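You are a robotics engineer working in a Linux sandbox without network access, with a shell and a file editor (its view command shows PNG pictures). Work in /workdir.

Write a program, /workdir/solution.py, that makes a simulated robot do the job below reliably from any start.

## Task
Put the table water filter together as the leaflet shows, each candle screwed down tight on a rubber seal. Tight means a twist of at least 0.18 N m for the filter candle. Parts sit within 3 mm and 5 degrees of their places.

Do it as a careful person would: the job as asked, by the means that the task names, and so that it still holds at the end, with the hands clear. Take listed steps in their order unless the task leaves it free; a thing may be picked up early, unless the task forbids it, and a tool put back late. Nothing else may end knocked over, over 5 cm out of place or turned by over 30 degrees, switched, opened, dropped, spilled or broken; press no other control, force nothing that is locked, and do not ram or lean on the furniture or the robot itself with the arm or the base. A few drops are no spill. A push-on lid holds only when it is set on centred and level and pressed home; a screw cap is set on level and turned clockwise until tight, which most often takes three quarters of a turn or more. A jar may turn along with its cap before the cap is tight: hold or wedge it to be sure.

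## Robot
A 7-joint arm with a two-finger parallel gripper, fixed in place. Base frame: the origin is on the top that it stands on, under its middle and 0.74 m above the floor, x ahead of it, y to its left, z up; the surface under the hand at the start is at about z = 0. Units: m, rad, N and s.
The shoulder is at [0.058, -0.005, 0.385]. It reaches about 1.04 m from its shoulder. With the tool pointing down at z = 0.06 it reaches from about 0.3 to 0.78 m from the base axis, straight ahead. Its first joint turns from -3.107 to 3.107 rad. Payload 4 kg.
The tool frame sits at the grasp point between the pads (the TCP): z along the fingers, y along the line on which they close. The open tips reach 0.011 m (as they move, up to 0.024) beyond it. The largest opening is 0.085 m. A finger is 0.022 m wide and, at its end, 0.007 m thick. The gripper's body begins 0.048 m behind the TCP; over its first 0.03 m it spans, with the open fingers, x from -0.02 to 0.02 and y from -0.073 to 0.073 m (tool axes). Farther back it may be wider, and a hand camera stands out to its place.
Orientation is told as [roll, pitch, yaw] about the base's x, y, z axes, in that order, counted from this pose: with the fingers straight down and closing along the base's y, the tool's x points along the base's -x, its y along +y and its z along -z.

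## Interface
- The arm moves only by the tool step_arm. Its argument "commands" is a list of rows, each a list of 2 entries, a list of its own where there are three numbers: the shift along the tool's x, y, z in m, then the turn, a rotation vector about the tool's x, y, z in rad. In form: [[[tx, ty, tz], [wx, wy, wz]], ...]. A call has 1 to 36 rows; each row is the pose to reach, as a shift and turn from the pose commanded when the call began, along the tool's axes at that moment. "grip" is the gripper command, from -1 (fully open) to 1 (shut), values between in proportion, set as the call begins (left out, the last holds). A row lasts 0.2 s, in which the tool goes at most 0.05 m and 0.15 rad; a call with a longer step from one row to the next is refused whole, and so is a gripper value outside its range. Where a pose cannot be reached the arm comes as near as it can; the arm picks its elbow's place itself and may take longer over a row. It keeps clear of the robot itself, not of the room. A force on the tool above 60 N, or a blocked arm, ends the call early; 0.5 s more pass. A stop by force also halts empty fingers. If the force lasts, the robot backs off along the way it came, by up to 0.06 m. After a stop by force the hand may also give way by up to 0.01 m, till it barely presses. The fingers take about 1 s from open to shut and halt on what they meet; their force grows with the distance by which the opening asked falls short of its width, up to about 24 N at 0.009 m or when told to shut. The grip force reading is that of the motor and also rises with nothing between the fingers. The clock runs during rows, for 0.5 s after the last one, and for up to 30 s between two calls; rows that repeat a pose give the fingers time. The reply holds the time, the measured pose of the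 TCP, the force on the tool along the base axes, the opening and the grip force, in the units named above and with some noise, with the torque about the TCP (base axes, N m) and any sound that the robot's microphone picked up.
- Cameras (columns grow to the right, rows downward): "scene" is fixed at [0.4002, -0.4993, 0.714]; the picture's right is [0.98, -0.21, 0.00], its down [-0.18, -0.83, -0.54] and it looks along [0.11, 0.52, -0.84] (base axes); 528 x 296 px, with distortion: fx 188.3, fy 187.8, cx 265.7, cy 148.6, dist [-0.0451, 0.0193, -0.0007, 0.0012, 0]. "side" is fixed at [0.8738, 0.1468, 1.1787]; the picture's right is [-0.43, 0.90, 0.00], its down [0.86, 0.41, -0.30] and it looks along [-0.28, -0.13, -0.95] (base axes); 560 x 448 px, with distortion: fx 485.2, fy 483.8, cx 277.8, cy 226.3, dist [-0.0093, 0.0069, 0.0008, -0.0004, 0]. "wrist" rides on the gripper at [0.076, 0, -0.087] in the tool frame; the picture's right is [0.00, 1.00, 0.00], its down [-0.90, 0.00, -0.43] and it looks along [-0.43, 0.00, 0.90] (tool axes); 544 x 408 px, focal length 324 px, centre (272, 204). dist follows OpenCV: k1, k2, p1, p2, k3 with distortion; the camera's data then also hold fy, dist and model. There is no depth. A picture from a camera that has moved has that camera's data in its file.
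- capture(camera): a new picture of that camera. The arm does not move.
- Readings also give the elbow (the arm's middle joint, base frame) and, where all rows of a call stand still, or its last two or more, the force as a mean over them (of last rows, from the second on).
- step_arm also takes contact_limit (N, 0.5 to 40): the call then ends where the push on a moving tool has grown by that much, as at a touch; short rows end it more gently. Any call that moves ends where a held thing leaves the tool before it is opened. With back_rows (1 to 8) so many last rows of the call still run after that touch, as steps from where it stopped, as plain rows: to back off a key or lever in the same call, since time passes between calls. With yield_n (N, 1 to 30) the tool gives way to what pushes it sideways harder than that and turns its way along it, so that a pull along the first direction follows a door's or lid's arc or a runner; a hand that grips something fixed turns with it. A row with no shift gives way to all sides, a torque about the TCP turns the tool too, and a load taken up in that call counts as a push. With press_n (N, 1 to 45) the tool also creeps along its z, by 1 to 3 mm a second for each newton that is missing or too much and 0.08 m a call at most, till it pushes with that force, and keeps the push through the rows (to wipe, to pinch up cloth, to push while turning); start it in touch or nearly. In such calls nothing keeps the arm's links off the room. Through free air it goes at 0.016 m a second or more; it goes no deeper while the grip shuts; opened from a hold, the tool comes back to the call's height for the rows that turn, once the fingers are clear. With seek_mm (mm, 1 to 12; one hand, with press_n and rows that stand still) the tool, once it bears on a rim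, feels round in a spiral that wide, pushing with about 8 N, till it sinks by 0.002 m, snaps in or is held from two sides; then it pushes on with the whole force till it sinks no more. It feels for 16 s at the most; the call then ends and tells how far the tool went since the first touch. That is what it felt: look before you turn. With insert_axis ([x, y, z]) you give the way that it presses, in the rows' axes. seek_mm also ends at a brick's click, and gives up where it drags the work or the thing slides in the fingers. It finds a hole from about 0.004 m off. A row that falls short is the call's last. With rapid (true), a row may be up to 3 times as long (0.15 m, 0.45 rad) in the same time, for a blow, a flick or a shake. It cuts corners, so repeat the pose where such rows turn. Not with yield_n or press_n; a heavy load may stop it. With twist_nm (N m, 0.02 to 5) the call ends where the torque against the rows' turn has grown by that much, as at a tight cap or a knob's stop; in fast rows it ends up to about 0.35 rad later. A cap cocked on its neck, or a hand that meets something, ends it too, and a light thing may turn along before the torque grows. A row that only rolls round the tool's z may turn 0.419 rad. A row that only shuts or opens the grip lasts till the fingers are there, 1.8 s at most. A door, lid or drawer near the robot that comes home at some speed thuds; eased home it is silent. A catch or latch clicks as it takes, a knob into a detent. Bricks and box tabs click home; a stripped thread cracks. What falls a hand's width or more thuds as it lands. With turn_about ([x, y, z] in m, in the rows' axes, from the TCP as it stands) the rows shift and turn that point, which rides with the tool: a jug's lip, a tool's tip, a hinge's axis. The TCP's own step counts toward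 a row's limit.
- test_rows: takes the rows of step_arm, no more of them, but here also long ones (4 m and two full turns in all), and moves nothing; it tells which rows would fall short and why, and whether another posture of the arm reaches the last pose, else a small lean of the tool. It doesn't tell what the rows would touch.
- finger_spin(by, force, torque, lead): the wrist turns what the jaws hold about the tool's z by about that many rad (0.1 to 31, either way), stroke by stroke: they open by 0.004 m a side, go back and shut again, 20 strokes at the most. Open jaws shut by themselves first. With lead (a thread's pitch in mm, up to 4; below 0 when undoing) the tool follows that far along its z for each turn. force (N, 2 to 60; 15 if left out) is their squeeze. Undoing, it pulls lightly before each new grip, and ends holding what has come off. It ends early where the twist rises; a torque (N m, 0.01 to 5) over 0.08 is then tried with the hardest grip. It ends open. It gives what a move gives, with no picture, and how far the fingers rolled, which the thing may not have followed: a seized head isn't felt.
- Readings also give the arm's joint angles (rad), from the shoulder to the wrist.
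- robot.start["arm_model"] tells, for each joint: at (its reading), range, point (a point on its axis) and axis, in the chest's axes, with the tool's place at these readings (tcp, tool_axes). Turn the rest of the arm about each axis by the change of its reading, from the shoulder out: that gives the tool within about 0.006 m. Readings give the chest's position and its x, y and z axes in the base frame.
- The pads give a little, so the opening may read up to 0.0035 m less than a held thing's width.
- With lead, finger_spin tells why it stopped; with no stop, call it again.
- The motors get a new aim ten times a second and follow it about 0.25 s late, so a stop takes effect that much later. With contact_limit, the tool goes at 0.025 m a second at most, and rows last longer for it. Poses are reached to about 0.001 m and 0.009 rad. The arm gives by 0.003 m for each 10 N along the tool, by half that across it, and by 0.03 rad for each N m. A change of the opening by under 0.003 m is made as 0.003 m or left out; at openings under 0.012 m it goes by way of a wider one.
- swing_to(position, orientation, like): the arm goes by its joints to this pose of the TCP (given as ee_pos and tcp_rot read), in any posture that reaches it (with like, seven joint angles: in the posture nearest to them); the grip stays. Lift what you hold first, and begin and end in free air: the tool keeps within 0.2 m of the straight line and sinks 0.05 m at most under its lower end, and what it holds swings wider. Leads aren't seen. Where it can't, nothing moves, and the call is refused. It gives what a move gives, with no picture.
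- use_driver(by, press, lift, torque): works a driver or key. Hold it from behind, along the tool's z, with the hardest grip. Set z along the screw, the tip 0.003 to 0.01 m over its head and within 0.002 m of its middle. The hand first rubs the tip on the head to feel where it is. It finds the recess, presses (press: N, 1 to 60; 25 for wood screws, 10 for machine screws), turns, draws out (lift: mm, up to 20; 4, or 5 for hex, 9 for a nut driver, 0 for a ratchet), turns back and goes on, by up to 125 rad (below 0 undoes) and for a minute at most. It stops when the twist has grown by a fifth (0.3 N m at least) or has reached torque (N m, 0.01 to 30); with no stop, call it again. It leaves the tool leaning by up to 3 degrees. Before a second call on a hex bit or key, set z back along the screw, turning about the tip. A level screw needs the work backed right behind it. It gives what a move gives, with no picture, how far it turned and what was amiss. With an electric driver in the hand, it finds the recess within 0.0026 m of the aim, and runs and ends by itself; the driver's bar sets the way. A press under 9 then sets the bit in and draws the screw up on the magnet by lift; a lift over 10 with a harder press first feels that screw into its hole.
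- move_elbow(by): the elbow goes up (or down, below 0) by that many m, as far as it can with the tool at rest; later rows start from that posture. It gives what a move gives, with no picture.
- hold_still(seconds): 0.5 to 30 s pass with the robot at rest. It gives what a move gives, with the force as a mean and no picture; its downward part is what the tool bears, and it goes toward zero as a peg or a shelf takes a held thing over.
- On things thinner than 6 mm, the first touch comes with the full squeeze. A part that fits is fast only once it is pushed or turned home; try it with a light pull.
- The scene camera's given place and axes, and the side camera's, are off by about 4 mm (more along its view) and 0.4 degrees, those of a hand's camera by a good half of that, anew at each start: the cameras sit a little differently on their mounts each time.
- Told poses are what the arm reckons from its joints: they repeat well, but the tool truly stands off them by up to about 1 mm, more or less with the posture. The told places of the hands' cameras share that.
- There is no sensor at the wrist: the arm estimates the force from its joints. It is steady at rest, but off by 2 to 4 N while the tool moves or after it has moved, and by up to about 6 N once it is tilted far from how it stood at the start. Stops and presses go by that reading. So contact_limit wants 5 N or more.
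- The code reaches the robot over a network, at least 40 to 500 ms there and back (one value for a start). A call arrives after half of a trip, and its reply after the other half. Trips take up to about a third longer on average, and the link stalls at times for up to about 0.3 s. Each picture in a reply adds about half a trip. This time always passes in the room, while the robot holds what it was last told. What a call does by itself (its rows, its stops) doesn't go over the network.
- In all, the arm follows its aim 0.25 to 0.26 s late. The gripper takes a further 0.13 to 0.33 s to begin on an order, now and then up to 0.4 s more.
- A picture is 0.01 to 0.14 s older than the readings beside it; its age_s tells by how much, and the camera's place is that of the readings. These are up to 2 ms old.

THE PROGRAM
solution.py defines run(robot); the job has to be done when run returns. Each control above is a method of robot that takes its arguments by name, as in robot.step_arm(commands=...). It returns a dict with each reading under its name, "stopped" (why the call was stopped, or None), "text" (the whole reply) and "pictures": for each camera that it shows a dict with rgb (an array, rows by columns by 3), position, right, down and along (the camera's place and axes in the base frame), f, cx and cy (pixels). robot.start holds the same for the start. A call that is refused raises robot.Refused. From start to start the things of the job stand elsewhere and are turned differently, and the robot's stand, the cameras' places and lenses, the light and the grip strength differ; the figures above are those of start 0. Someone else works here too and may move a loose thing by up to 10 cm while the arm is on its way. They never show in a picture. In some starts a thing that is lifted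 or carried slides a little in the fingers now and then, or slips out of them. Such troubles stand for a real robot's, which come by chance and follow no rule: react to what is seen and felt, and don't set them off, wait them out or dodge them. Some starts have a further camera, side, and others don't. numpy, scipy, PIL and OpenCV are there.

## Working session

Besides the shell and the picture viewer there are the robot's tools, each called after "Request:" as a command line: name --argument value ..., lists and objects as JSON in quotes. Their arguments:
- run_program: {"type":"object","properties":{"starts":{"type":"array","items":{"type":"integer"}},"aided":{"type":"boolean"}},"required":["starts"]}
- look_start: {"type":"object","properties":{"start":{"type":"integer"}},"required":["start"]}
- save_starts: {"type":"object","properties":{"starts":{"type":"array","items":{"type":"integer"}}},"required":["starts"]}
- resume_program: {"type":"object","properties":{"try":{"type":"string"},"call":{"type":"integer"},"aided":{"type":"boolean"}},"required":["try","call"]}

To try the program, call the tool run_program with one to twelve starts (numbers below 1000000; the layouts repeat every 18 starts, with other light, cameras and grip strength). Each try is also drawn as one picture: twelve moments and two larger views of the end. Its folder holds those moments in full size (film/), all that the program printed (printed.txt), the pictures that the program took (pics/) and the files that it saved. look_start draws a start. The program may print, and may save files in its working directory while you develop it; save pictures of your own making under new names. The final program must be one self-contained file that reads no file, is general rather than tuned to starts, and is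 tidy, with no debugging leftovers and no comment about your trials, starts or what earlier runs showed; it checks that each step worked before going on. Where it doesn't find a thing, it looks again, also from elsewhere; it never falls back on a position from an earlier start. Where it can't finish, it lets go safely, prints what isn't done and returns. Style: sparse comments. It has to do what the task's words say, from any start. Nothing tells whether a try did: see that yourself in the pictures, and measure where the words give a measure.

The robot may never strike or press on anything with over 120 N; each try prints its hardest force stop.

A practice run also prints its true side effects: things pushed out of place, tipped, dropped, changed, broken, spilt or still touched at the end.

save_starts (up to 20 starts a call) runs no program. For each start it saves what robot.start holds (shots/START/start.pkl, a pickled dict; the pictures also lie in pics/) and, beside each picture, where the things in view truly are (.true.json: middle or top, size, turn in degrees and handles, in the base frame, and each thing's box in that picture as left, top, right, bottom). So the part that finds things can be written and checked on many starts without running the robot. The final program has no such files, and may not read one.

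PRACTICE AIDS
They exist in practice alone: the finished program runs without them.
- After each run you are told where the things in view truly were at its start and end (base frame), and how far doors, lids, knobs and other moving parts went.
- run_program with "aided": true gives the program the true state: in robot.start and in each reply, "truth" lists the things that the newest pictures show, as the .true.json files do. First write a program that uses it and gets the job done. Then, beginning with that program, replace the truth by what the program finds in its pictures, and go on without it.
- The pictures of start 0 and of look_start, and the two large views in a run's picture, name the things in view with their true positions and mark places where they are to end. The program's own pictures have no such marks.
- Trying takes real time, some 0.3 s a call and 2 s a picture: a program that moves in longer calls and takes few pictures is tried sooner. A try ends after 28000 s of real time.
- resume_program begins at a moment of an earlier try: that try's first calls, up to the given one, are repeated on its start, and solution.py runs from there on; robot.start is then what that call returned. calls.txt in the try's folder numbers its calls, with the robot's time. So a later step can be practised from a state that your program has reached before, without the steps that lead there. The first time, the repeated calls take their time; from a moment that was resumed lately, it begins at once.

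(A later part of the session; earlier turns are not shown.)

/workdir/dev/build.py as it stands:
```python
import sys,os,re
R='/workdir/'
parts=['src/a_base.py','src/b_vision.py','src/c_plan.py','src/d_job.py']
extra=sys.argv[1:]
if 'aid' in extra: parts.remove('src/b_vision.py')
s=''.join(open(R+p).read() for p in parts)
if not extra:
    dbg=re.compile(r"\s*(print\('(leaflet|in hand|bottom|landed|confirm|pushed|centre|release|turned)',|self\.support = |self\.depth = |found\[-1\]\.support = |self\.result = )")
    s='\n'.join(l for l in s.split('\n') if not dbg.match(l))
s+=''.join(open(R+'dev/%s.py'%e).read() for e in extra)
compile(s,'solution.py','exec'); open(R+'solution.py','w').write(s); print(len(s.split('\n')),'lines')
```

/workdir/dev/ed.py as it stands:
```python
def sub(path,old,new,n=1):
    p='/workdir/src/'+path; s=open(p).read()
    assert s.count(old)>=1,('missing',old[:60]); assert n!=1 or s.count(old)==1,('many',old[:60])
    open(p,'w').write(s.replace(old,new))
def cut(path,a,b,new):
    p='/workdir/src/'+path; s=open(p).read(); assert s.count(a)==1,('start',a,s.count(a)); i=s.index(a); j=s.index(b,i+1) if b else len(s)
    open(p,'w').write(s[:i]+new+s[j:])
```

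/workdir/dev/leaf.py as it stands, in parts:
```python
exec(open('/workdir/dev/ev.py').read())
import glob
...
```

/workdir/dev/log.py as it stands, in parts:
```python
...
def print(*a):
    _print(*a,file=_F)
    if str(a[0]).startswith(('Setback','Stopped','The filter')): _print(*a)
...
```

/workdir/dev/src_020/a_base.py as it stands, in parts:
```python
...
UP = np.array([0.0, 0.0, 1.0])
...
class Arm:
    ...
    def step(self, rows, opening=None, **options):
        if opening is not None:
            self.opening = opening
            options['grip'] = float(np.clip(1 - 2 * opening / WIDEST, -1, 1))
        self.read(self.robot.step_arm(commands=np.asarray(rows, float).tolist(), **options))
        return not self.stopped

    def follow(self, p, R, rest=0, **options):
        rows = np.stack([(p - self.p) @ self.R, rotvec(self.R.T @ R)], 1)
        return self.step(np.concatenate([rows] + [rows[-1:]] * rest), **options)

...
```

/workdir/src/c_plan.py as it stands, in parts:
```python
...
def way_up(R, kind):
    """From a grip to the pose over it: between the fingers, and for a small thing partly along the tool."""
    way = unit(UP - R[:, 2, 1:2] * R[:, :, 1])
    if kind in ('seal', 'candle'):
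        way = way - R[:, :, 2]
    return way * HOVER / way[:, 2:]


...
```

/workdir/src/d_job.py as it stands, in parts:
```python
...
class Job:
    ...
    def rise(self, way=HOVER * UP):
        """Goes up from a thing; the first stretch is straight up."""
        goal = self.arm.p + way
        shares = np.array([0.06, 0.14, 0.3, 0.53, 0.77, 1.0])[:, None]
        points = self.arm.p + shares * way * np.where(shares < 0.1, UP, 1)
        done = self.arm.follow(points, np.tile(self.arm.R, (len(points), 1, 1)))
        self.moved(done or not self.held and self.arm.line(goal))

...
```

View /tmp/a.png

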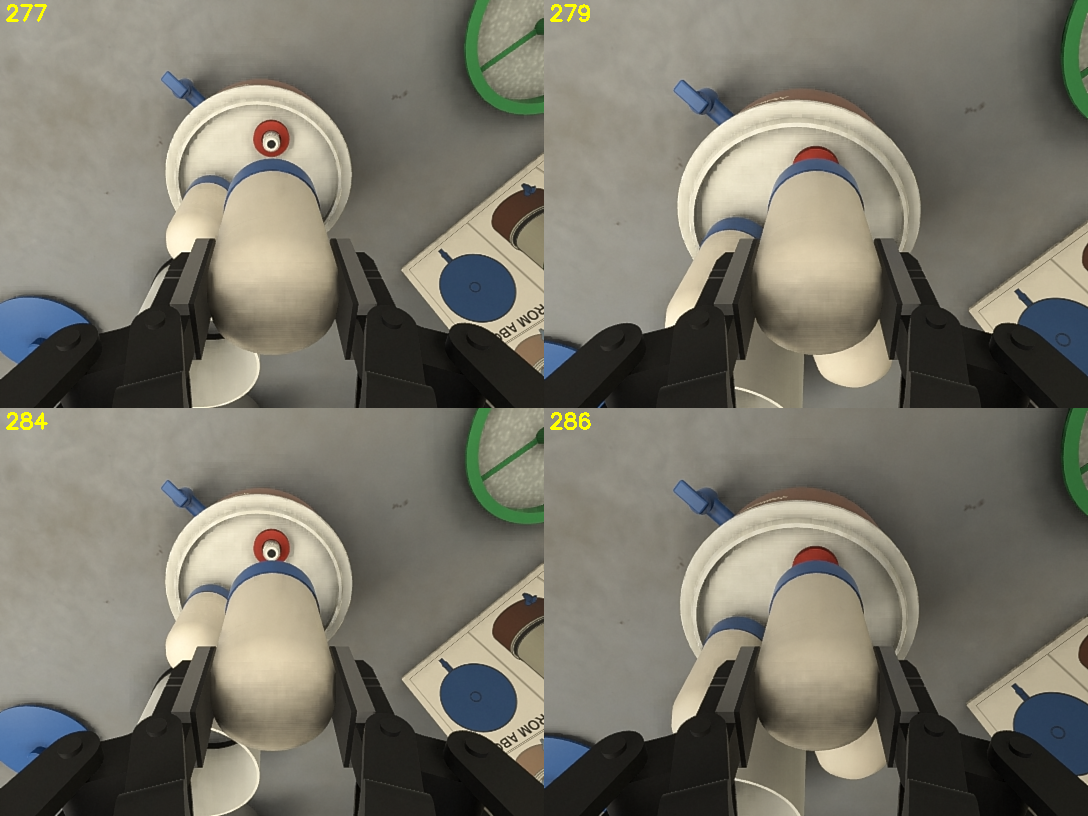

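```bash
cd /workdir && cat > dev/exp_rise.py <<'E'

def dev_run(robot):
    job=Job(robot); arm=job.arm
    way=way_up(arm.R[None],'seal')[0]
    shares = np.array([0.015,0.045,0.09, 0.16, 0.27, 0.42, 0.6, 0.8, 1.0])[:, None]
    points = arm.p + shares * way * np.where(shares < 0.1, UP, 1)
    arm.follow(points, np.tile(arm.R, (len(points), 1, 1)))
    _print(way,arm.p,arm.width,arm.squeeze,arm.stopped[:80])
E
python3 dev/build.py log exp_rise
```

```text
1467 lines
```

Request:
resume_program --try "027_start1803" --call 79

```text
start 1803: the program ran to its end; ended at 150 s after 1 calls; force stops 0; side effects: wf seal1 is still touched; picture: runs/034_start1803/film.png
truly, at the start (base frame, m): rubber seal middle [0.408, 0.27, 0.004], turned 31.0 degrees; rubber seal middle [0.317, -0.102, 0.004], turned -10.0 degrees; rubber seal middle [0.535, 0.19, 0.004], turned -75.0 degrees; filter drum middle [0.3, 0.095, 0.061], turned 138.0 degrees; silt strainer middle [0.53, -0.293, 0.011], turned -140.0 degrees; filter lid middle [0.15, 0.246, 0.017], turned -32.0 degrees; filter candle middle [0.631, -0.149, 0.023], turned 147.0 degrees; filter candle middle [0.695, -0.387, 0.023], turned -57.0 degrees; filter candle middle [0.708, -0.237, 0.023], turned -29.0 degrees; filter crock middle [0.482, -0.041, 0.06], turned 135.0 degrees
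truly, at the end (base frame, m): rubber seal middle [0.456, -0.012, 0.104], turned -8.0 degrees; rubber seal middle [0.32, -0.127, 0.144], turned -9.0 degrees; rubber seal middle [0.435, -0.089, 0.104], turned -82.0 degrees; filter drum middle [0.3, 0.095, 0.061], turned 138.0 degrees; silt strainer middle [0.53, -0.293, 0.011], turned -140.0 degrees; filter lid middle [0.15, 0.246, 0.017], turned -32.0 degrees; filter candle middle [0.631, -0.149, 0.023], turned 147.0 degrees; filter candle middle [0.695, -0.387, 0.023], turned -57.0 degrees; filter candle middle [0.708, -0.237, 0.023], turned -29.0 degrees; filter crock middle [0.482, -0.041, 0.06], turned 135.0 degrees; filter leaflet middle [0.289, -0.367, 0.133], turned 135.0 degrees
[ 0.00249714 -0.02427377  0.14      ] [ 0.3203 -0.1297  0.1683] 0.0292 8.3
```

```bash
cd /workdir && cat > dev/exp_rise.py <<'E'

def dev_run(robot):
    job=Job(robot); arm=job.arm
    way=way_up(arm.R[None],'seal')[0]
    arm.step(np.zeros((5,2,3)))
    _print(way,arm.p,arm.width,arm.squeeze,arm.stopped[:80])
    shares = np.array([0.06, 0.14, 0.3, 0.53, 0.77, 1.0])[:, None]
    points = arm.p + shares * way * np.where(shares < 0.1, UP, 1)
    arm.follow(points, np.tile(arm.R, (len(points), 1, 1)))
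    _print(way,arm.p,arm.width,arm.squeeze,arm.stopped[:80])
E
python3 dev/build.py log exp_rise
```

```text
1469 lines
```

Request:
resume_program --try "027_start1803" --call 79

```text
start 1803: the program ran to its end; ended at 151 s after 2 calls; force stops 0; side effects: wf seal1 is still touched; picture: runs/035_start1803/film.png
truly, at the start (base frame, m): rubber seal middle [0.408, 0.27, 0.004], turned 31.0 degrees; rubber seal middle [0.317, -0.102, 0.004], turned -10.0 degrees; rubber seal middle [0.535, 0.19, 0.004], turned -75.0 degrees; filter drum middle [0.3, 0.095, 0.061], turned 138.0 degrees; silt strainer middle [0.53, -0.293, 0.011], turned -140.0 degrees; filter lid middle [0.15, 0.246, 0.017], turned -32.0 degrees; filter candle middle [0.631, -0.149, 0.023], turned 147.0 degrees; filter candle middle [0.695, -0.387, 0.023], turned -57.0 degrees; filter candle middle [0.708, -0.237, 0.023], turned -29.0 degrees; filter crock middle [0.482, -0.041, 0.06], turned 135.0 degrees
truly, at the end (base frame, m): rubber seal middle [0.456, -0.012, 0.104], turned -8.0 degrees; rubber seal middle [0.319, -0.126, 0.145], turned -10.0 degrees; rubber seal middle [0.435, -0.089, 0.104], turned -82.0 degrees; filter drum middle [0.3, 0.095, 0.061], turned 138.0 degrees; silt strainer middle [0.53, -0.293, 0.011], turned -140.0 degrees; filter lid middle [0.15, 0.246, 0.017], turned -32.0 degrees; filter candle middle [0.631, -0.149, 0.023], turned 147.0 degrees; filter candle middle [0.695, -0.387, 0.023], turned -57.0 degrees; filter candle middle [0.708, -0.237, 0.023], turned -29.0 degrees; filter crock middle [0.482, -0.041, 0.06], turned 135.0 degrees; filter leaflet middle [0.289, -0.367, 0.133], turned 135.0 degrees
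[ 0.00249714 -0.02427377  0.14      ] [ 0.3174 -0.1051  0.0282] 0.0297 8.2 
[ 0.00249714 -0.02427377  0.14      ] [ 0.3196 -0.1296  0.1688] 0.0297 8.0
```

```bash
cd /workdir && cp dev/final_v2.py solution.py
```

```text
(no output)
```

```bash
cd /workdir && python3 - <<'E'
import sys; sys.path.insert(0,'/workdir/dev')
from ed import sub
sub('d_job.py',"""the first stretch is straight up.""","""the first stretch is slow and straight up.""")
sub('d_job.py',"np.array([0.06, 0.14, 0.3, 0.53, 0.77, 1.0])","np.array([0.005, 0.025, 0.06, 0.14, 0.3, 0.53, 0.77, 1.0])")
E
cat > dev/exp_rise.py <<'E'

def dev_run(robot):
    job=Job(robot); arm=job.arm
    job.rise(way_up(arm.R[None],'seal')[0])
    _print(arm.p,arm.width,arm.squeeze,arm.stopped[:80])
E
python3 dev/build.py log exp_rise
```

```text
1464 lines
```

Request:
resume_program --try "027_start1803" --call 79

```text
start 1803: the program ran to its end; ended at 150 s after 1 calls; force stops 0; side effects: wf seal1 is still touched; picture: runs/036_start1803/film.png
truly, at the start (base frame, m): rubber seal middle [0.408, 0.27, 0.004], turned 31.0 degrees; rubber seal middle [0.317, -0.102, 0.004], turned -10.0 degrees; rubber seal middle [0.535, 0.19, 0.004], turned -75.0 degrees; filter drum middle [0.3, 0.095, 0.061], turned 138.0 degrees; silt strainer middle [0.53, -0.293, 0.011], turned -140.0 degrees; filter lid middle [0.15, 0.246, 0.017], turned -32.0 degrees; filter candle middle [0.631, -0.149, 0.023], turned 147.0 degrees; filter candle middle [0.695, -0.387, 0.023], turned -57.0 degrees; filter candle middle [0.708, -0.237, 0.023], turned -29.0 degrees; filter crock middle [0.482, -0.041, 0.06], turned 135.0 degrees
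truly, at the end (base frame, m): rubber seal middle [0.456, -0.012, 0.104], turned -8.0 degrees; rubber seal middle [0.32, -0.126, 0.144], turned -9.0 degrees; rubber seal middle [0.435, -0.089, 0.104], turned -82.0 degrees; filter drum middle [0.3, 0.095, 0.061], turned 138.0 degrees; silt strainer middle [0.53, -0.293, 0.011], turned -140.0 degrees; filter lid middle [0.15, 0.246, 0.017], turned -32.0 degrees; filter candle middle [0.631, -0.149, 0.023], turned 147.0 degrees; filter candle middle [0.695, -0.387, 0.023], turned -57.0 degrees; filter candle middle [0.708, -0.237, 0.023], turned -29.0 degrees; filter crock middle [0.482, -0.041, 0.06], turned 135.0 degrees; filter leaflet middle [0.289, -0.367, 0.133], turned 135.0 degrees
[ 0.3198 -0.1298  0.1682] 0.0297 8.7
```

```bash
cd /workdir && python3 dev/build.py && cp solution.py dev/final_v3.py && diff dev/final_v2.py solution.py
```

```text
1405 lines
1059c1059
<         """Goes up from a thing; the first stretch is straight up."""
---
>         """Goes up from a thing; the first stretch is slow and straight up."""
1061c1061
<         shares = np.array([0.06, 0.14, 0.3, 0.53, 0.77, 1.0])[:, None]
---
>         shares = np.array([0.005, 0.025, 0.06, 0.14, 0.3, 0.53, 0.77, 1.0])[:, None]
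```

Request:
run_program --starts '[3609,3610,3611,3612,3613,3617,3603,3605,3601,3604,3615,3616]'

```text
start 3609: the program ran to its end; ended at 1031 s after 439 calls; force stops 0; side effects: none; picture: runs/037_start3609/film.png
truly, at the start (base frame, m): rubber seal middle [0.348, 0.272, 0.004], turned -113.0 degrees; rubber seal middle [0.104, 0.233, 0.004], turned -119.0 degrees; rubber seal middle [0.181, 0.298, 0.004], turned -138.0 degrees; filter drum middle [0.239, 0.159, 0.061], turned 130.0 degrees; silt strainer middle [0.506, -0.261, 0.011], turned 167.0 degrees; filter lid middle [-0.022, 0.319, 0.017], turned -158.0 degrees; filter candle middle [0.586, -0.106, 0.023], turned -136.0 degrees; filter candle middle [0.647, 0.064, 0.023], turned -148.0 degrees; filter candle middle [0.726, -0.151, 0.023], turned 46.0 degrees; filter leaflet middle [0.237, -0.341, 0.133], turned 133.0 degrees
truly, at the end (base frame, m): rubber seal middle [0.364, -0.017, 0.104], turned -106.0 degrees; rubber seal middle [0.441, 0.004, 0.104], turned 160.0 degrees; rubber seal middle [0.386, 0.06, 0.104], turned 168.0 degrees; filter drum middle [0.397, 0.016, 0.161], turned 144.0 degrees; silt strainer middle [0.397, 0.017, 0.215], turned 135.0 degrees; filter lid middle [0.396, 0.017, 0.235], turned 172.0 degrees; filter candle middle [0.385, 0.06, 0.152], turned 97.0 degrees; filter candle middle [0.363, -0.016, 0.152], turned 151.0 degrees; filter candle middle [0.44, 0.003, 0.152], turned 8.0 degrees; filter crock middle [0.411, 0.031, 0.06], turned 134.0 degrees
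Setback: the candle is not in the hand
Setback: the candle is not in the hand
The filter is put together.

start 3610: the program ran to its end; ended at 832 s after 400 calls; force stops 0; side effects: none; picture: runs/037_start3610/film.png
truly, at the start (base frame, m): rubber seal middle [0.551, -0.035, 0.004], turned 11.0 degrees; rubber seal middle [0.496, 0.114, 0.004], turned -150.0 degrees; rubber seal middle [0.395, 0.019, 0.004], turned 121.0 degrees; filter drum middle [0.245, -0.111, 0.061], turned 155.0 degrees; silt strainer middle [0.543, -0.458, 0.011], turned 30.0 degrees; filter lid middle [0.204, 0.214, 0.017], turned -131.0 degrees; filter candle middle [0.818, -0.33, 0.023], turned -79.0 degrees; filter candle middle [0.694, -0.191, 0.023], turned -44.0 degrees; filter candle middle [0.657, -0.315, 0.023], turned 14.0 degrees; filter crock middle [0.482, -0.183, 0.06], turned 135.0 degrees
truly, at the end (base frame, m): rubber seal middle [0.456, -0.153, 0.104], turned 15.0 degrees; rubber seal middle [0.435, -0.23, 0.104], turned -166.0 degrees; rubber seal middle [0.512, -0.21, 0.104], turned 97.0 degrees; filter drum middle [0.467, -0.198, 0.161], turned -145.0 degrees; silt strainer middle [0.467, -0.199, 0.215], turned 136.0 degrees; filter lid middle [0.468, -0.197, 0.235], turned -172.0 degrees; filter candle middle [0.434, -0.23, 0.152], turned -73.0 degrees; filter candle middle [0.456, -0.153, 0.152], turned -2.0 degrees; filter candle middle [0.511, -0.21, 0.152], turned 12.0 degrees; filter crock middle [0.483, -0.182, 0.06], turned 134.0 degrees
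The filter is put together.

start 3611: the program ran to its end; ended at 938 s after 399 calls; force stops 0; side effects: none; picture: runs/037_start3611/film.png
truly, at the start (base frame, m): rubber seal middle [0.275, 0.151, 0.004], turned 136.0 degrees; rubber seal middle [0.241, 0.09, 0.004], turned -166.0 degrees; rubber seal middle [0.117, -0.368, 0.004], turned 156.0 degrees; filter drum middle [0.318, -0.268, 0.061], turned -129.0 degrees; silt strainer middle [0.685, 0.111, 0.011], turned -107.0 degrees; filter lid middle [-0.041, -0.277, 0.017], turned 121.0 degrees; filter candle middle [0.34, 0.202, 0.023], turned 86.0 degrees; filter candle middle [0.453, 0.171, 0.023], turned -12.0 degrees; filter candle middle [0.496, 0.304, 0.023], turned -30.0 degrees
truly, at the end (base frame, m): rubber seal middle [0.366, -0.04, 0.104], turned 95.0 degrees; rubber seal middle [0.424, 0.014, 0.104], turned 166.0 degrees; rubber seal middle [0.441, -0.064, 0.104], turned -96.0 degrees; filter drum middle [0.41, -0.029, 0.161], turned -71.0 degrees; silt strainer middle [0.41, -0.03, 0.215], turned -138.0 degrees; filter lid middle [0.41, -0.029, 0.235], turned -159.0 degrees; filter candle middle [0.441, -0.064, 0.152], turned -35.0 degrees; filter candle middle [0.424, 0.014, 0.152], turned 12.0 degrees; filter candle middle [0.365, -0.04, 0.152], turned -32.0 degrees; filter crock middle [0.395, -0.014, 0.06], turned -138.0 degrees
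The filter is put together.

start 3612: the program ran to its end; ended at 955 s after 414 calls; force stops 0; side effects: none; picture: runs/037_start3612/film.png
truly, at the start (base frame, m): rubber seal middle [0.256, 0.176, 0.004], turned -130.0 degrees; rubber seal middle [0.32, -0.098, 0.004], turned -167.0 degrees; rubber seal middle [0.638, 0.111, 0.004], turned -93.0 degrees; filter drum middle [0.377, 0.106, 0.061], turned 125.0 degrees; silt strainer middle [0.618, -0.259, 0.011], turned 136.0 degrees; filter lid middle [0.151, 0.27, 0.017], turned -127.0 degrees; filter candle middle [0.711, -0.137, 0.023], turned -136.0 degrees; filter candle middle [0.793, -0.014, 0.023], turned 84.0 degrees; filter candle middle [0.791, -0.352, 0.023], turned -36.0 degrees; filter leaflet middle [0.481, -0.414, 0.133], turned 136.0 degrees
truly, at the end (base frame, m): rubber seal middle [0.582, -0.071, 0.104], turned 109.0 degrees; rubber seal middle [0.529, -0.012, 0.104], turned -149.0 degrees; rubber seal middle [0.505, -0.088, 0.104], turned -82.0 degrees; filter drum middle [0.539, -0.057, 0.161], turned 122.0 degrees; silt strainer middle [0.539, -0.057, 0.215], turned 132.0 degrees; filter lid middle [0.539, -0.057, 0.235], turned 159.0 degrees; filter candle middle [0.504, -0.088, 0.152], turned -45.0 degrees; filter candle middle [0.582, -0.07, 0.152], turned 136.0 degrees; filter candle middle [0.528, -0.012, 0.152], turned -31.0 degrees; filter crock middle [0.554, -0.042, 0.06], turned 132.0 degrees
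Setback: the candle is not in the hand
Setback: the candle is not in the hand
The filter is put together.

start 3613: the program ran to its end; ended at 1003 s after 412 calls; force stops 0; side effects: none; picture: runs/037_start3613/film.png
truly, at the start (base frame, m): rubber seal middle [0.46, 0.238, 0.004], turned -138.0 degrees; rubber seal middle [0.281, -0.099, 0.004], turned 124.0 degrees; rubber seal middle [0.47, 0.392, 0.004], turned -38.0 degrees; filter drum middle [0.232, 0.198, 0.061], turned 98.0 degrees; silt strainer middle [0.526, -0.238, 0.011], turned -26.0 degrees; filter lid middle [0.129, 0.446, 0.017], turned 24.0 degrees; filter candle middle [0.561, 0.137, 0.023], turned 109.0 degrees; filter candle middle [0.672, 0.073, 0.023], turned -48.0 degrees; filter candle middle [0.747, -0.1, 0.023], turned -100.0 degrees; filter crock middle [0.411, 0.03, 0.06], turned 135.0 degrees
truly, at the end (base frame, m): rubber seal middle [0.365, -0.017, 0.104], turned -140.0 degrees; rubber seal middle [0.442, 0.003, 0.104], turned 177.0 degrees; rubber seal middle [0.386, 0.06, 0.104], turned -66.0 degrees; filter drum middle [0.398, 0.015, 0.161], turned 99.0 degrees; silt strainer middle [0.397, 0.016, 0.215], turned -45.0 degrees; filter lid middle [0.397, 0.015, 0.235], turned -58.0 degrees; filter candle middle [0.385, 0.06, 0.152], turned 154.0 degrees; filter candle middle [0.364, -0.017, 0.152], turned 47.0 degrees; filter candle middle [0.441, 0.003, 0.152], turned 142.0 degrees; filter crock middle [0.412, 0.03, 0.06], turned 135.0 degrees
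Setback: the candle lies oddly in the hand
The filter is put together.

start 3617: the program ran to its end; ended at 924 s after 412 calls; force stops 0; side effects: none; picture: runs/037_start3617/film.png
truly, at the start (base frame, m): rubber seal middle [0.575, 0.492, 0.004], turned -91.0 degrees; rubber seal middle [0.217, 0.384, 0.004], turned -143.0 degrees; rubber seal middle [0.329, 0.36, 0.004], turned -79.0 degrees; filter drum middle [0.242, 0.232, 0.061], turned 179.0 degrees; silt strainer middle [0.682, 0.134, 0.011], turned -85.0 degrees; filter lid middle [-0.034, 0.337, 0.017], turned -130.0 degrees; filter candle middle [0.34, 0.485, 0.023], turned 73.0 degrees; filter candle middle [0.863, 0.354, 0.023], turned 56.0 degrees; filter candle middle [0.664, 0.325, 0.023], turned 52.0 degrees; filter crock middle [0.47, 0.311, 0.06], turned 180.0 degrees; filter leaflet middle [0.624, -0.081, 0.133], turned 179.0 degrees
truly, at the end (base frame, m): rubber seal middle [0.511, 0.313, 0.104], turned -106.0 degrees; rubber seal middle [0.431, 0.314, 0.104], turned -147.0 degrees; rubber seal middle [0.471, 0.244, 0.104], turned -132.0 degrees; filter drum middle [0.47, 0.291, 0.161], turned -123.0 degrees; silt strainer middle [0.47, 0.291, 0.215], turned -1.0 degrees; filter lid middle [0.47, 0.29, 0.235], turned -153.0 degrees; filter candle middle [0.47, 0.244, 0.152], turned 34.0 degrees; filter candle middle [0.51, 0.313, 0.152], turned 21.0 degrees; filter candle middle [0.431, 0.313, 0.152], turned 141.0 degrees; filter crock middle [0.47, 0.312, 0.06], turned 180.0 degrees
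Setback: the lid is not held ready
The filter is put together.

start 3603: the program ran to its end; ended at 834 s after 370 calls; force stops 0; side effects: none; picture: runs/037_start3603/film.png
truly, at the start (base frame, m): rubber seal middle [0.408, 0.27, 0.004], turned 31.0 degrees; rubber seal middle [0.317, -0.102, 0.004], turned -10.0 degrees; rubber seal middle [0.535, 0.19, 0.004], turned -75.0 degrees; filter drum middle [0.3, 0.095, 0.061], turned 138.0 degrees; silt strainer middle [0.53, -0.293, 0.011], turned -140.0 degrees; filter lid middle [0.15, 0.246, 0.017], turned -32.0 degrees; filter candle middle [0.631, -0.149, 0.023], turned 147.0 degrees; filter candle middle [0.695, -0.387, 0.023], turned -57.0 degrees; filter candle middle [0.708, -0.237, 0.023], turned -29.0 degrees; filter crock middle [0.482, -0.041, 0.06], turned 135.0 degrees
truly, at the end (base frame, m): rubber seal middle [0.435, -0.089, 0.104], turned 8.0 degrees; rubber seal middle [0.512, -0.07, 0.104], turned 68.0 degrees; rubber seal middle [0.457, -0.012, 0.104], turned -100.0 degrees; filter drum middle [0.468, -0.056, 0.161], turned 152.0 degrees; silt strainer middle [0.468, -0.057, 0.215], turned -46.0 degrees; filter lid middle [0.468, -0.056, 0.235], turned -58.0 degrees; filter candle middle [0.511, -0.069, 0.152], turned 139.0 degrees; filter candle middle [0.434, -0.089, 0.152], turned -56.0 degrees; filter candle middle [0.456, -0.012, 0.152], turned 29.0 degrees; filter crock middle [0.483, -0.042, 0.06], turned 134.0 degrees
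The filter is put together.

start 3605: the program ran to its end; ended at 995 s after 424 calls; force stops 0; side effects: none; picture: runs/037_start3605/film.png
truly, at the start (base frame, m): rubber seal middle [0.377, 0.129, 0.004], turned 161.0 degrees; rubber seal middle [0.465, 0.151, 0.004], turned -166.0 degrees; rubber seal middle [0.567, 0.242, 0.004], turned -144.0 degrees; filter drum middle [0.311, -0.037, 0.061], turned 149.0 degrees; silt strainer middle [0.667, -0.426, 0.011], turned 127.0 degrees; filter lid middle [0.237, 0.236, 0.017], turned 154.0 degrees; filter candle middle [0.711, -0.241, 0.023], turned -41.0 degrees; filter candle middle [0.811, -0.32, 0.023], turned 110.0 degrees; filter candle middle [0.77, -0.138, 0.023], turned -114.0 degrees; filter crock middle [0.553, -0.112, 0.06], turned 135.0 degrees
truly, at the end (base frame, m): rubber seal middle [0.583, -0.139, 0.104], turned 139.0 degrees; rubber seal middle [0.527, -0.083, 0.104], turned 157.0 degrees; rubber seal middle [0.506, -0.16, 0.104], turned -156.0 degrees; filter drum middle [0.538, -0.127, 0.161], turned -166.0 degrees; silt strainer middle [0.538, -0.127, 0.215], turned 135.0 degrees; filter lid middle [0.538, -0.127, 0.235], turned 86.0 degrees; filter candle middle [0.582, -0.139, 0.152], turned -85.0 degrees; filter candle middle [0.526, -0.083, 0.152], turned 148.0 degrees; filter candle middle [0.505, -0.16, 0.152], turned 2.0 degrees; filter crock middle [0.553, -0.112, 0.06], turned 135.0 degrees
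The filter is put together.

start 3601: the program ran to its end; ended at 1051 s after 448 calls; force stops 0; side effects: none; picture: runs/037_start3601/film.png
truly, at the start (base frame, m): rubber seal middle [0.898, -0.021, 0.004], turned -24.0 degrees; rubber seal middle [0.58, -0.267, 0.004], turned -107.0 degrees; rubber seal middle [0.655, -0.28, 0.004], turned 120.0 degrees; filter drum middle [0.737, -0.044, 0.061], turned -85.0 degrees; silt strainer middle [0.317, -0.036, 0.011], turned 1.0 degrees; filter lid middle [0.947, -0.265, 0.017], turned 14.0 degrees; filter candle middle [0.308, -0.189, 0.023], turned 170.0 degrees; filter candle middle [0.464, 0.066, 0.023], turned 163.0 degrees; filter candle middle [0.169, -0.22, 0.023], turned -60.0 degrees; filter leaflet middle [0.358, 0.242, 0.133], turned 1.0 degrees; filter crock middle [0.53, -0.112, 0.06], turned 0.0 degrees
truly, at the end (base frame, m): rubber seal middle [0.491, -0.113, 0.104], turned -37.0 degrees; rubber seal middle [0.531, -0.045, 0.104], turned -66.0 degrees; rubber seal middle [0.571, -0.114, 0.104], turned 130.0 degrees; filter drum middle [0.53, -0.091, 0.161], turned -71.0 degrees; silt strainer middle [0.529, -0.091, 0.215], turned 0.0 degrees; filter lid middle [0.53, -0.091, 0.235], turned 62.0 degrees; filter candle middle [0.57, -0.113, 0.152], turned 133.0 degrees; filter candle middle [0.49, -0.113, 0.152], turned 67.0 degrees; filter candle middle [0.53, -0.044, 0.152], turned 22.0 degrees; filter crock middle [0.53, -0.112, 0.06], turned 0.0 degrees
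The filter is put together.

start 3604: the program ran to its end; ended at 898 s after 421 calls; force stops 0; side effects: none; picture: runs/037_start3604/film.png
truly, at the start (base frame, m): rubber seal middle [0.348, -0.136, 0.004], turned -57.0 degrees; rubber seal middle [0.58, 0.239, 0.004], turned 35.0 degrees; rubber seal middle [0.348, 0.153, 0.004], turned 99.0 degrees; filter drum middle [0.303, 0.006, 0.061], turned 50.0 degrees; silt strainer middle [0.782, -0.337, 0.011], turned -30.0 degrees; filter lid middle [0.279, 0.335, 0.017], turned -113.0 degrees; filter candle middle [0.471, 0.1, 0.023], turned 40.0 degrees; filter candle middle [0.808, -0.098, 0.023], turned -136.0 degrees; filter candle middle [0.661, 0.103, 0.023], turned -170.0 degrees
truly, at the end (base frame, m): rubber seal middle [0.527, -0.012, 0.104], turned -14.0 degrees; rubber seal middle [0.505, -0.089, 0.104], turned 24.0 degrees; rubber seal middle [0.583, -0.069, 0.104], turned 57.0 degrees; filter drum middle [0.538, -0.056, 0.161], turned 110.0 degrees; silt strainer middle [0.539, -0.057, 0.215], turned -47.0 degrees; filter lid middle [0.538, -0.056, 0.235], turned -171.0 degrees; filter candle middle [0.582, -0.069, 0.152], turned -41.0 degrees; filter candle middle [0.527, -0.012, 0.152], turned 132.0 degrees; filter candle middle [0.505, -0.088, 0.152], turned 154.0 degrees; filter crock middle [0.553, -0.041, 0.06], turned 134.0 degrees
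The filter is put together.

start 3615: the program ran to its end; ended at 893 s after 421 calls; force stops 0; side effects: none; picture: runs/037_start3615/film.png
truly, at the start (base frame, m): rubber seal middle [0.42, 0.099, 0.004], turned 94.0 degrees; rubber seal middle [0.336, 0.219, 0.004], turned -159.0 degrees; rubber seal middle [0.458, 0.161, 0.004], turned 151.0 degrees; filter drum middle [0.267, 0.036, 0.061], turned 127.0 degrees; silt strainer middle [0.564, -0.308, 0.011], turned 162.0 degrees; filter lid middle [0.227, 0.345, 0.017], turned 156.0 degrees; filter candle middle [0.863, -0.205, 0.023], turned 49.0 degrees; filter candle middle [0.743, -0.22, 0.023], turned 116.0 degrees; filter candle middle [0.702, 0.008, 0.023], turned -139.0 degrees; filter crock middle [0.482, -0.041, 0.06], turned 135.0 degrees
truly, at the end (base frame, m): rubber seal middle [0.456, -0.012, 0.104], turned 51.0 degrees; rubber seal middle [0.512, -0.068, 0.104], turned 177.0 degrees; rubber seal middle [0.435, -0.089, 0.104], turned 116.0 degrees; filter drum middle [0.468, -0.056, 0.161], turned 156.0 degrees; silt strainer middle [0.468, -0.057, 0.215], turned 136.0 degrees; filter lid middle [0.468, -0.057, 0.235], turned 76.0 degrees; filter candle middle [0.511, -0.068, 0.152], turned 6.0 degrees; filter candle middle [0.455, -0.012, 0.152], turned 146.0 degrees; filter candle middle [0.434, -0.089, 0.152], turned 129.0 degrees; filter crock middle [0.482, -0.041, 0.06], turned 135.0 degrees
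The filter is put together.

start 3616: the program ran to its end; ended at 845 s after 418 calls; force stops 0; side effects: none; picture: runs/037_start3616/film.png
truly, at the start (base frame, m): rubber seal middle [0.644, 0.383, 0.004], turned -159.0 degrees; rubber seal middle [0.233, 0.358, 0.004], turned 68.0 degrees; rubber seal middle [0.516, 0.364, 0.004], turned 131.0 degrees; filter drum middle [0.245, 0.096, 0.061], turned 178.0 degrees; silt strainer middle [0.857, 0.18, 0.011], turned 136.0 degrees; filter lid middle [0.076, 0.384, 0.017], turned 25.0 degrees; filter candle middle [0.3, 0.254, 0.023], turned -170.0 degrees; filter candle middle [0.633, 0.206, 0.023], turned 81.0 degrees; filter candle middle [0.615, 0.47, 0.023], turned -132.0 degrees; filter crock middle [0.47, 0.211, 0.06], turned 180.0 degrees; filter leaflet middle [0.705, -0.145, 0.133], turned 178.0 degrees
truly, at the end (base frame, m): rubber seal middle [0.432, 0.214, 0.104], turned 152.0 degrees; rubber seal middle [0.512, 0.212, 0.104], turned 38.0 degrees; rubber seal middle [0.471, 0.143, 0.104], turned 137.0 degrees; filter drum middle [0.47, 0.189, 0.161], turned -136.0 degrees; silt strainer middle [0.471, 0.19, 0.215], turned -180.0 degrees; filter lid middle [0.471, 0.189, 0.235], turned -33.0 degrees; filter candle middle [0.47, 0.143, 0.152], turned 169.0 degrees; filter candle middle [0.511, 0.212, 0.152], turned 31.0 degrees; filter candle middle [0.431, 0.213, 0.152], turned 176.0 degrees; filter crock middle [0.471, 0.211, 0.06], turned 179.0 degrees
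Setback: the drum did not find its seat
Setback: the strainer is not in the hand
The filter is put together.
```

```bash
cd /workdir && cmp solution.py runs/037_start3616/solution.py && echo same file && python3 - <<'E'
import numpy as np
# mm: 3 seals, drum, strainer, lid, 3 candles, crock, crock turn
D={3609:"364 -17 441 4 386 60 397 16 397 17 396 17 385 60 363 -16 440 3 411 31 134",
3610:"456 -153 435 -230 512 -210 467 -198 467 -199 468 -197 434 -230 456 -153 511 -210 483 -182 134",
3611:"366 -40 424 14 441 -64 410 -29 410 -30 410 -29 441 -64 424 14 365 -40 395 -14 -138",
3612:"582 -71 529 -12 505 -88 539 -57 539 -57 539 -57 504 -88 582 -70 528 -12 554 -42 132",
3613:"365 -17 442 3 386 60 398 15 397 16 397 15 385 60 364 -17 441 3 412 30 135",
3617:"511 313 431 314 471 244 470 291 470 291 470 290 470 244 510 313 431 313 470 312 180",
3603:"435 -89 512 -70 457 -12 468 -56 468 -57 468 -56 511 -69 434 -89 456 -12 483 -42 134",
3605:"583 -139 527 -83 506 -160 538 -127 538 -127 538 -127 582 -139 526 -83 505 -160 553 -112 135",
3601:"491 -113 531 -45 571 -114 530 -91 529 -91 530 -91 570 -113 490 -113 530 -44 530 -112 0",
3604:"527 -12 505 -89 583 -69 538 -56 539 -57 538 -56 582 -69 527 -12 505 -88 553 -41 134",
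3615:"456 -12 512 -68 435 -89 468 -56 468 -57 468 -57 511 -68 455 -12 434 -89 482 -41 135",
3616:"432 214 512 212 471 143 470 189 471 190 471 189 470 143 511 212 431 213 471 211 179"}
for s,t in D.items():
    v=np.array(t.split(),float); P=v[:-1].reshape(-1,2); a=np.radians(v[-1]-90)
    c=P[9]-21.5*np.array([np.cos(a),np.sin(a)])
    st=np.array([c+46.3*np.array([np.cos(a+k),np.sin(a+k)]) for k in np.radians([180,60,-60])])
    d=lambda Q:np.linalg.norm(Q[:,None]-st,axis=2).min(0).max()
    print(s,'seals %.1f candles %.1f drum/strainer/lid %s'%(d(P[:3]),d(P[6:9]),np.linalg.norm(P[3:6]-c,axis=1).round(1)))
E
grep -n "print(" solution.py
```

```text
same file
3609 seals 2.0 candles 1.2 drum/strainer/lid [1.5 1.7 1. ]
3610 seals 1.2 candles 1.1 drum/strainer/lid [1.2 2.1 0.5]
3611 seals 1.9 candles 1.0 drum/strainer/lid [1.2 0.6 1.2]
3612 seals 1.5 candles 1.0 drum/strainer/lid [1.2 1.2 1.2]
3613 seals 1.3 candles 0.9 drum/strainer/lid [1.2 1.2 0.3]
3617 seals 1.2 candles 1.3 drum/strainer/lid [0.5 0.5 0.5]
3603 seals 0.8 candles 1.3 drum/strainer/lid [1.  0.5 1. ]
3605 seals 1.3 candles 0.6 drum/strainer/lid [0.3 0.3 0.3]
3601 seals 1.3 candles 0.7 drum/strainer/lid [0.5 1.1 0.5]
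3604 seals 1.2 candles 1.2 drum/strainer/lid [0.5 1.8 0.5]
3615 seals 1.3 candles 0.6 drum/strainer/lid [1.2 1.4 1.4]
3616 seals 1.2 candles 0.4 drum/strainer/lid [0.8 0.6 0.6]
1125:                print(f'Setback: the hand met something by the {thing.kind}')
1371:                print(f'Setback: {setback}')
1388:                print(f'Setback: {setback}')
1400:        print('The filter is put together.')
1403:        print(f'Stopped: {reason}. Not fitted: {", ".join(left)}.')
```

View /workdir/runs/037_start3616/film.png

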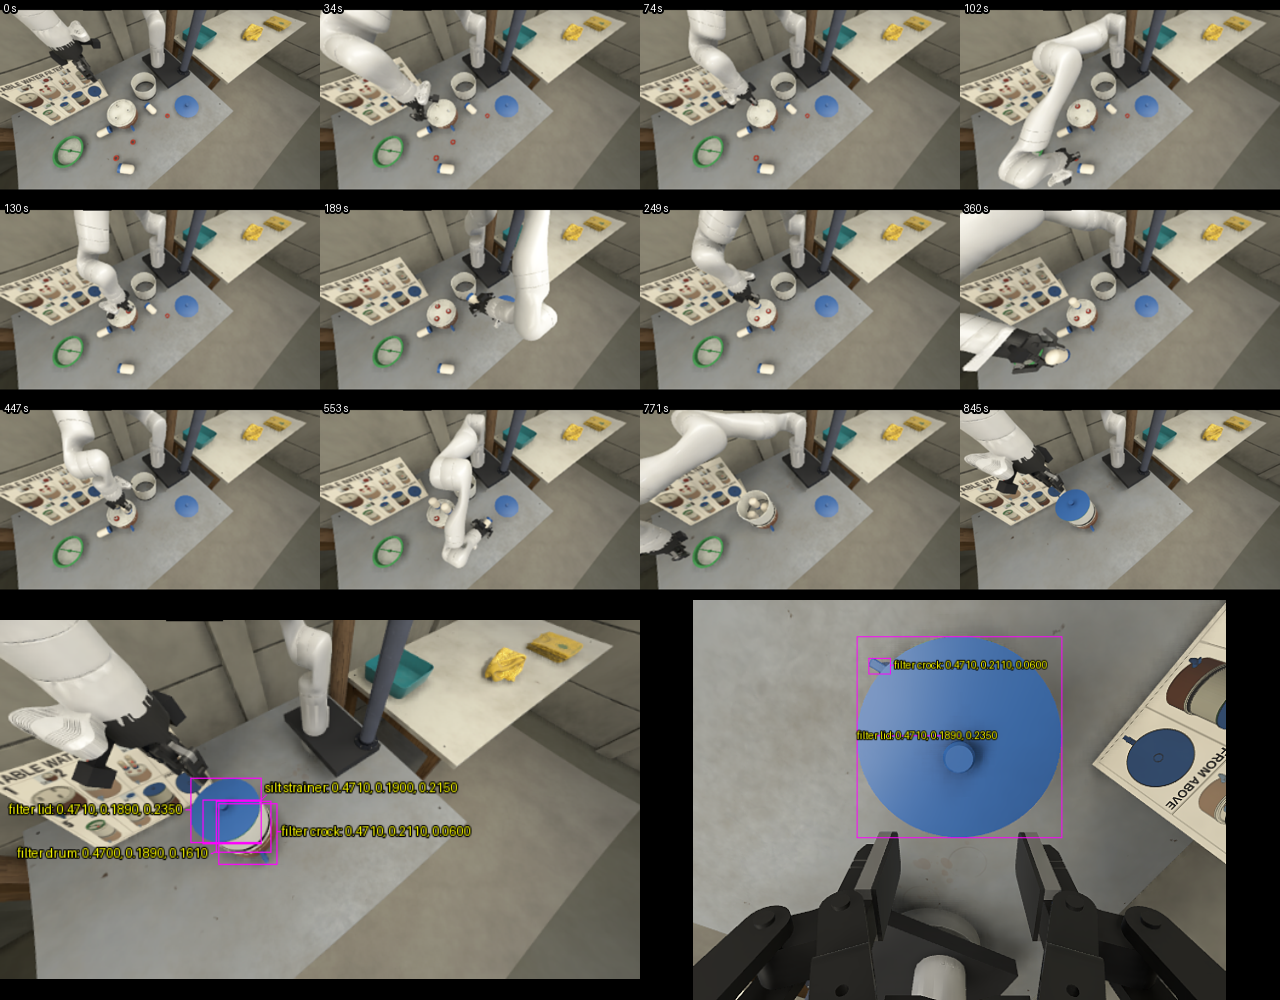

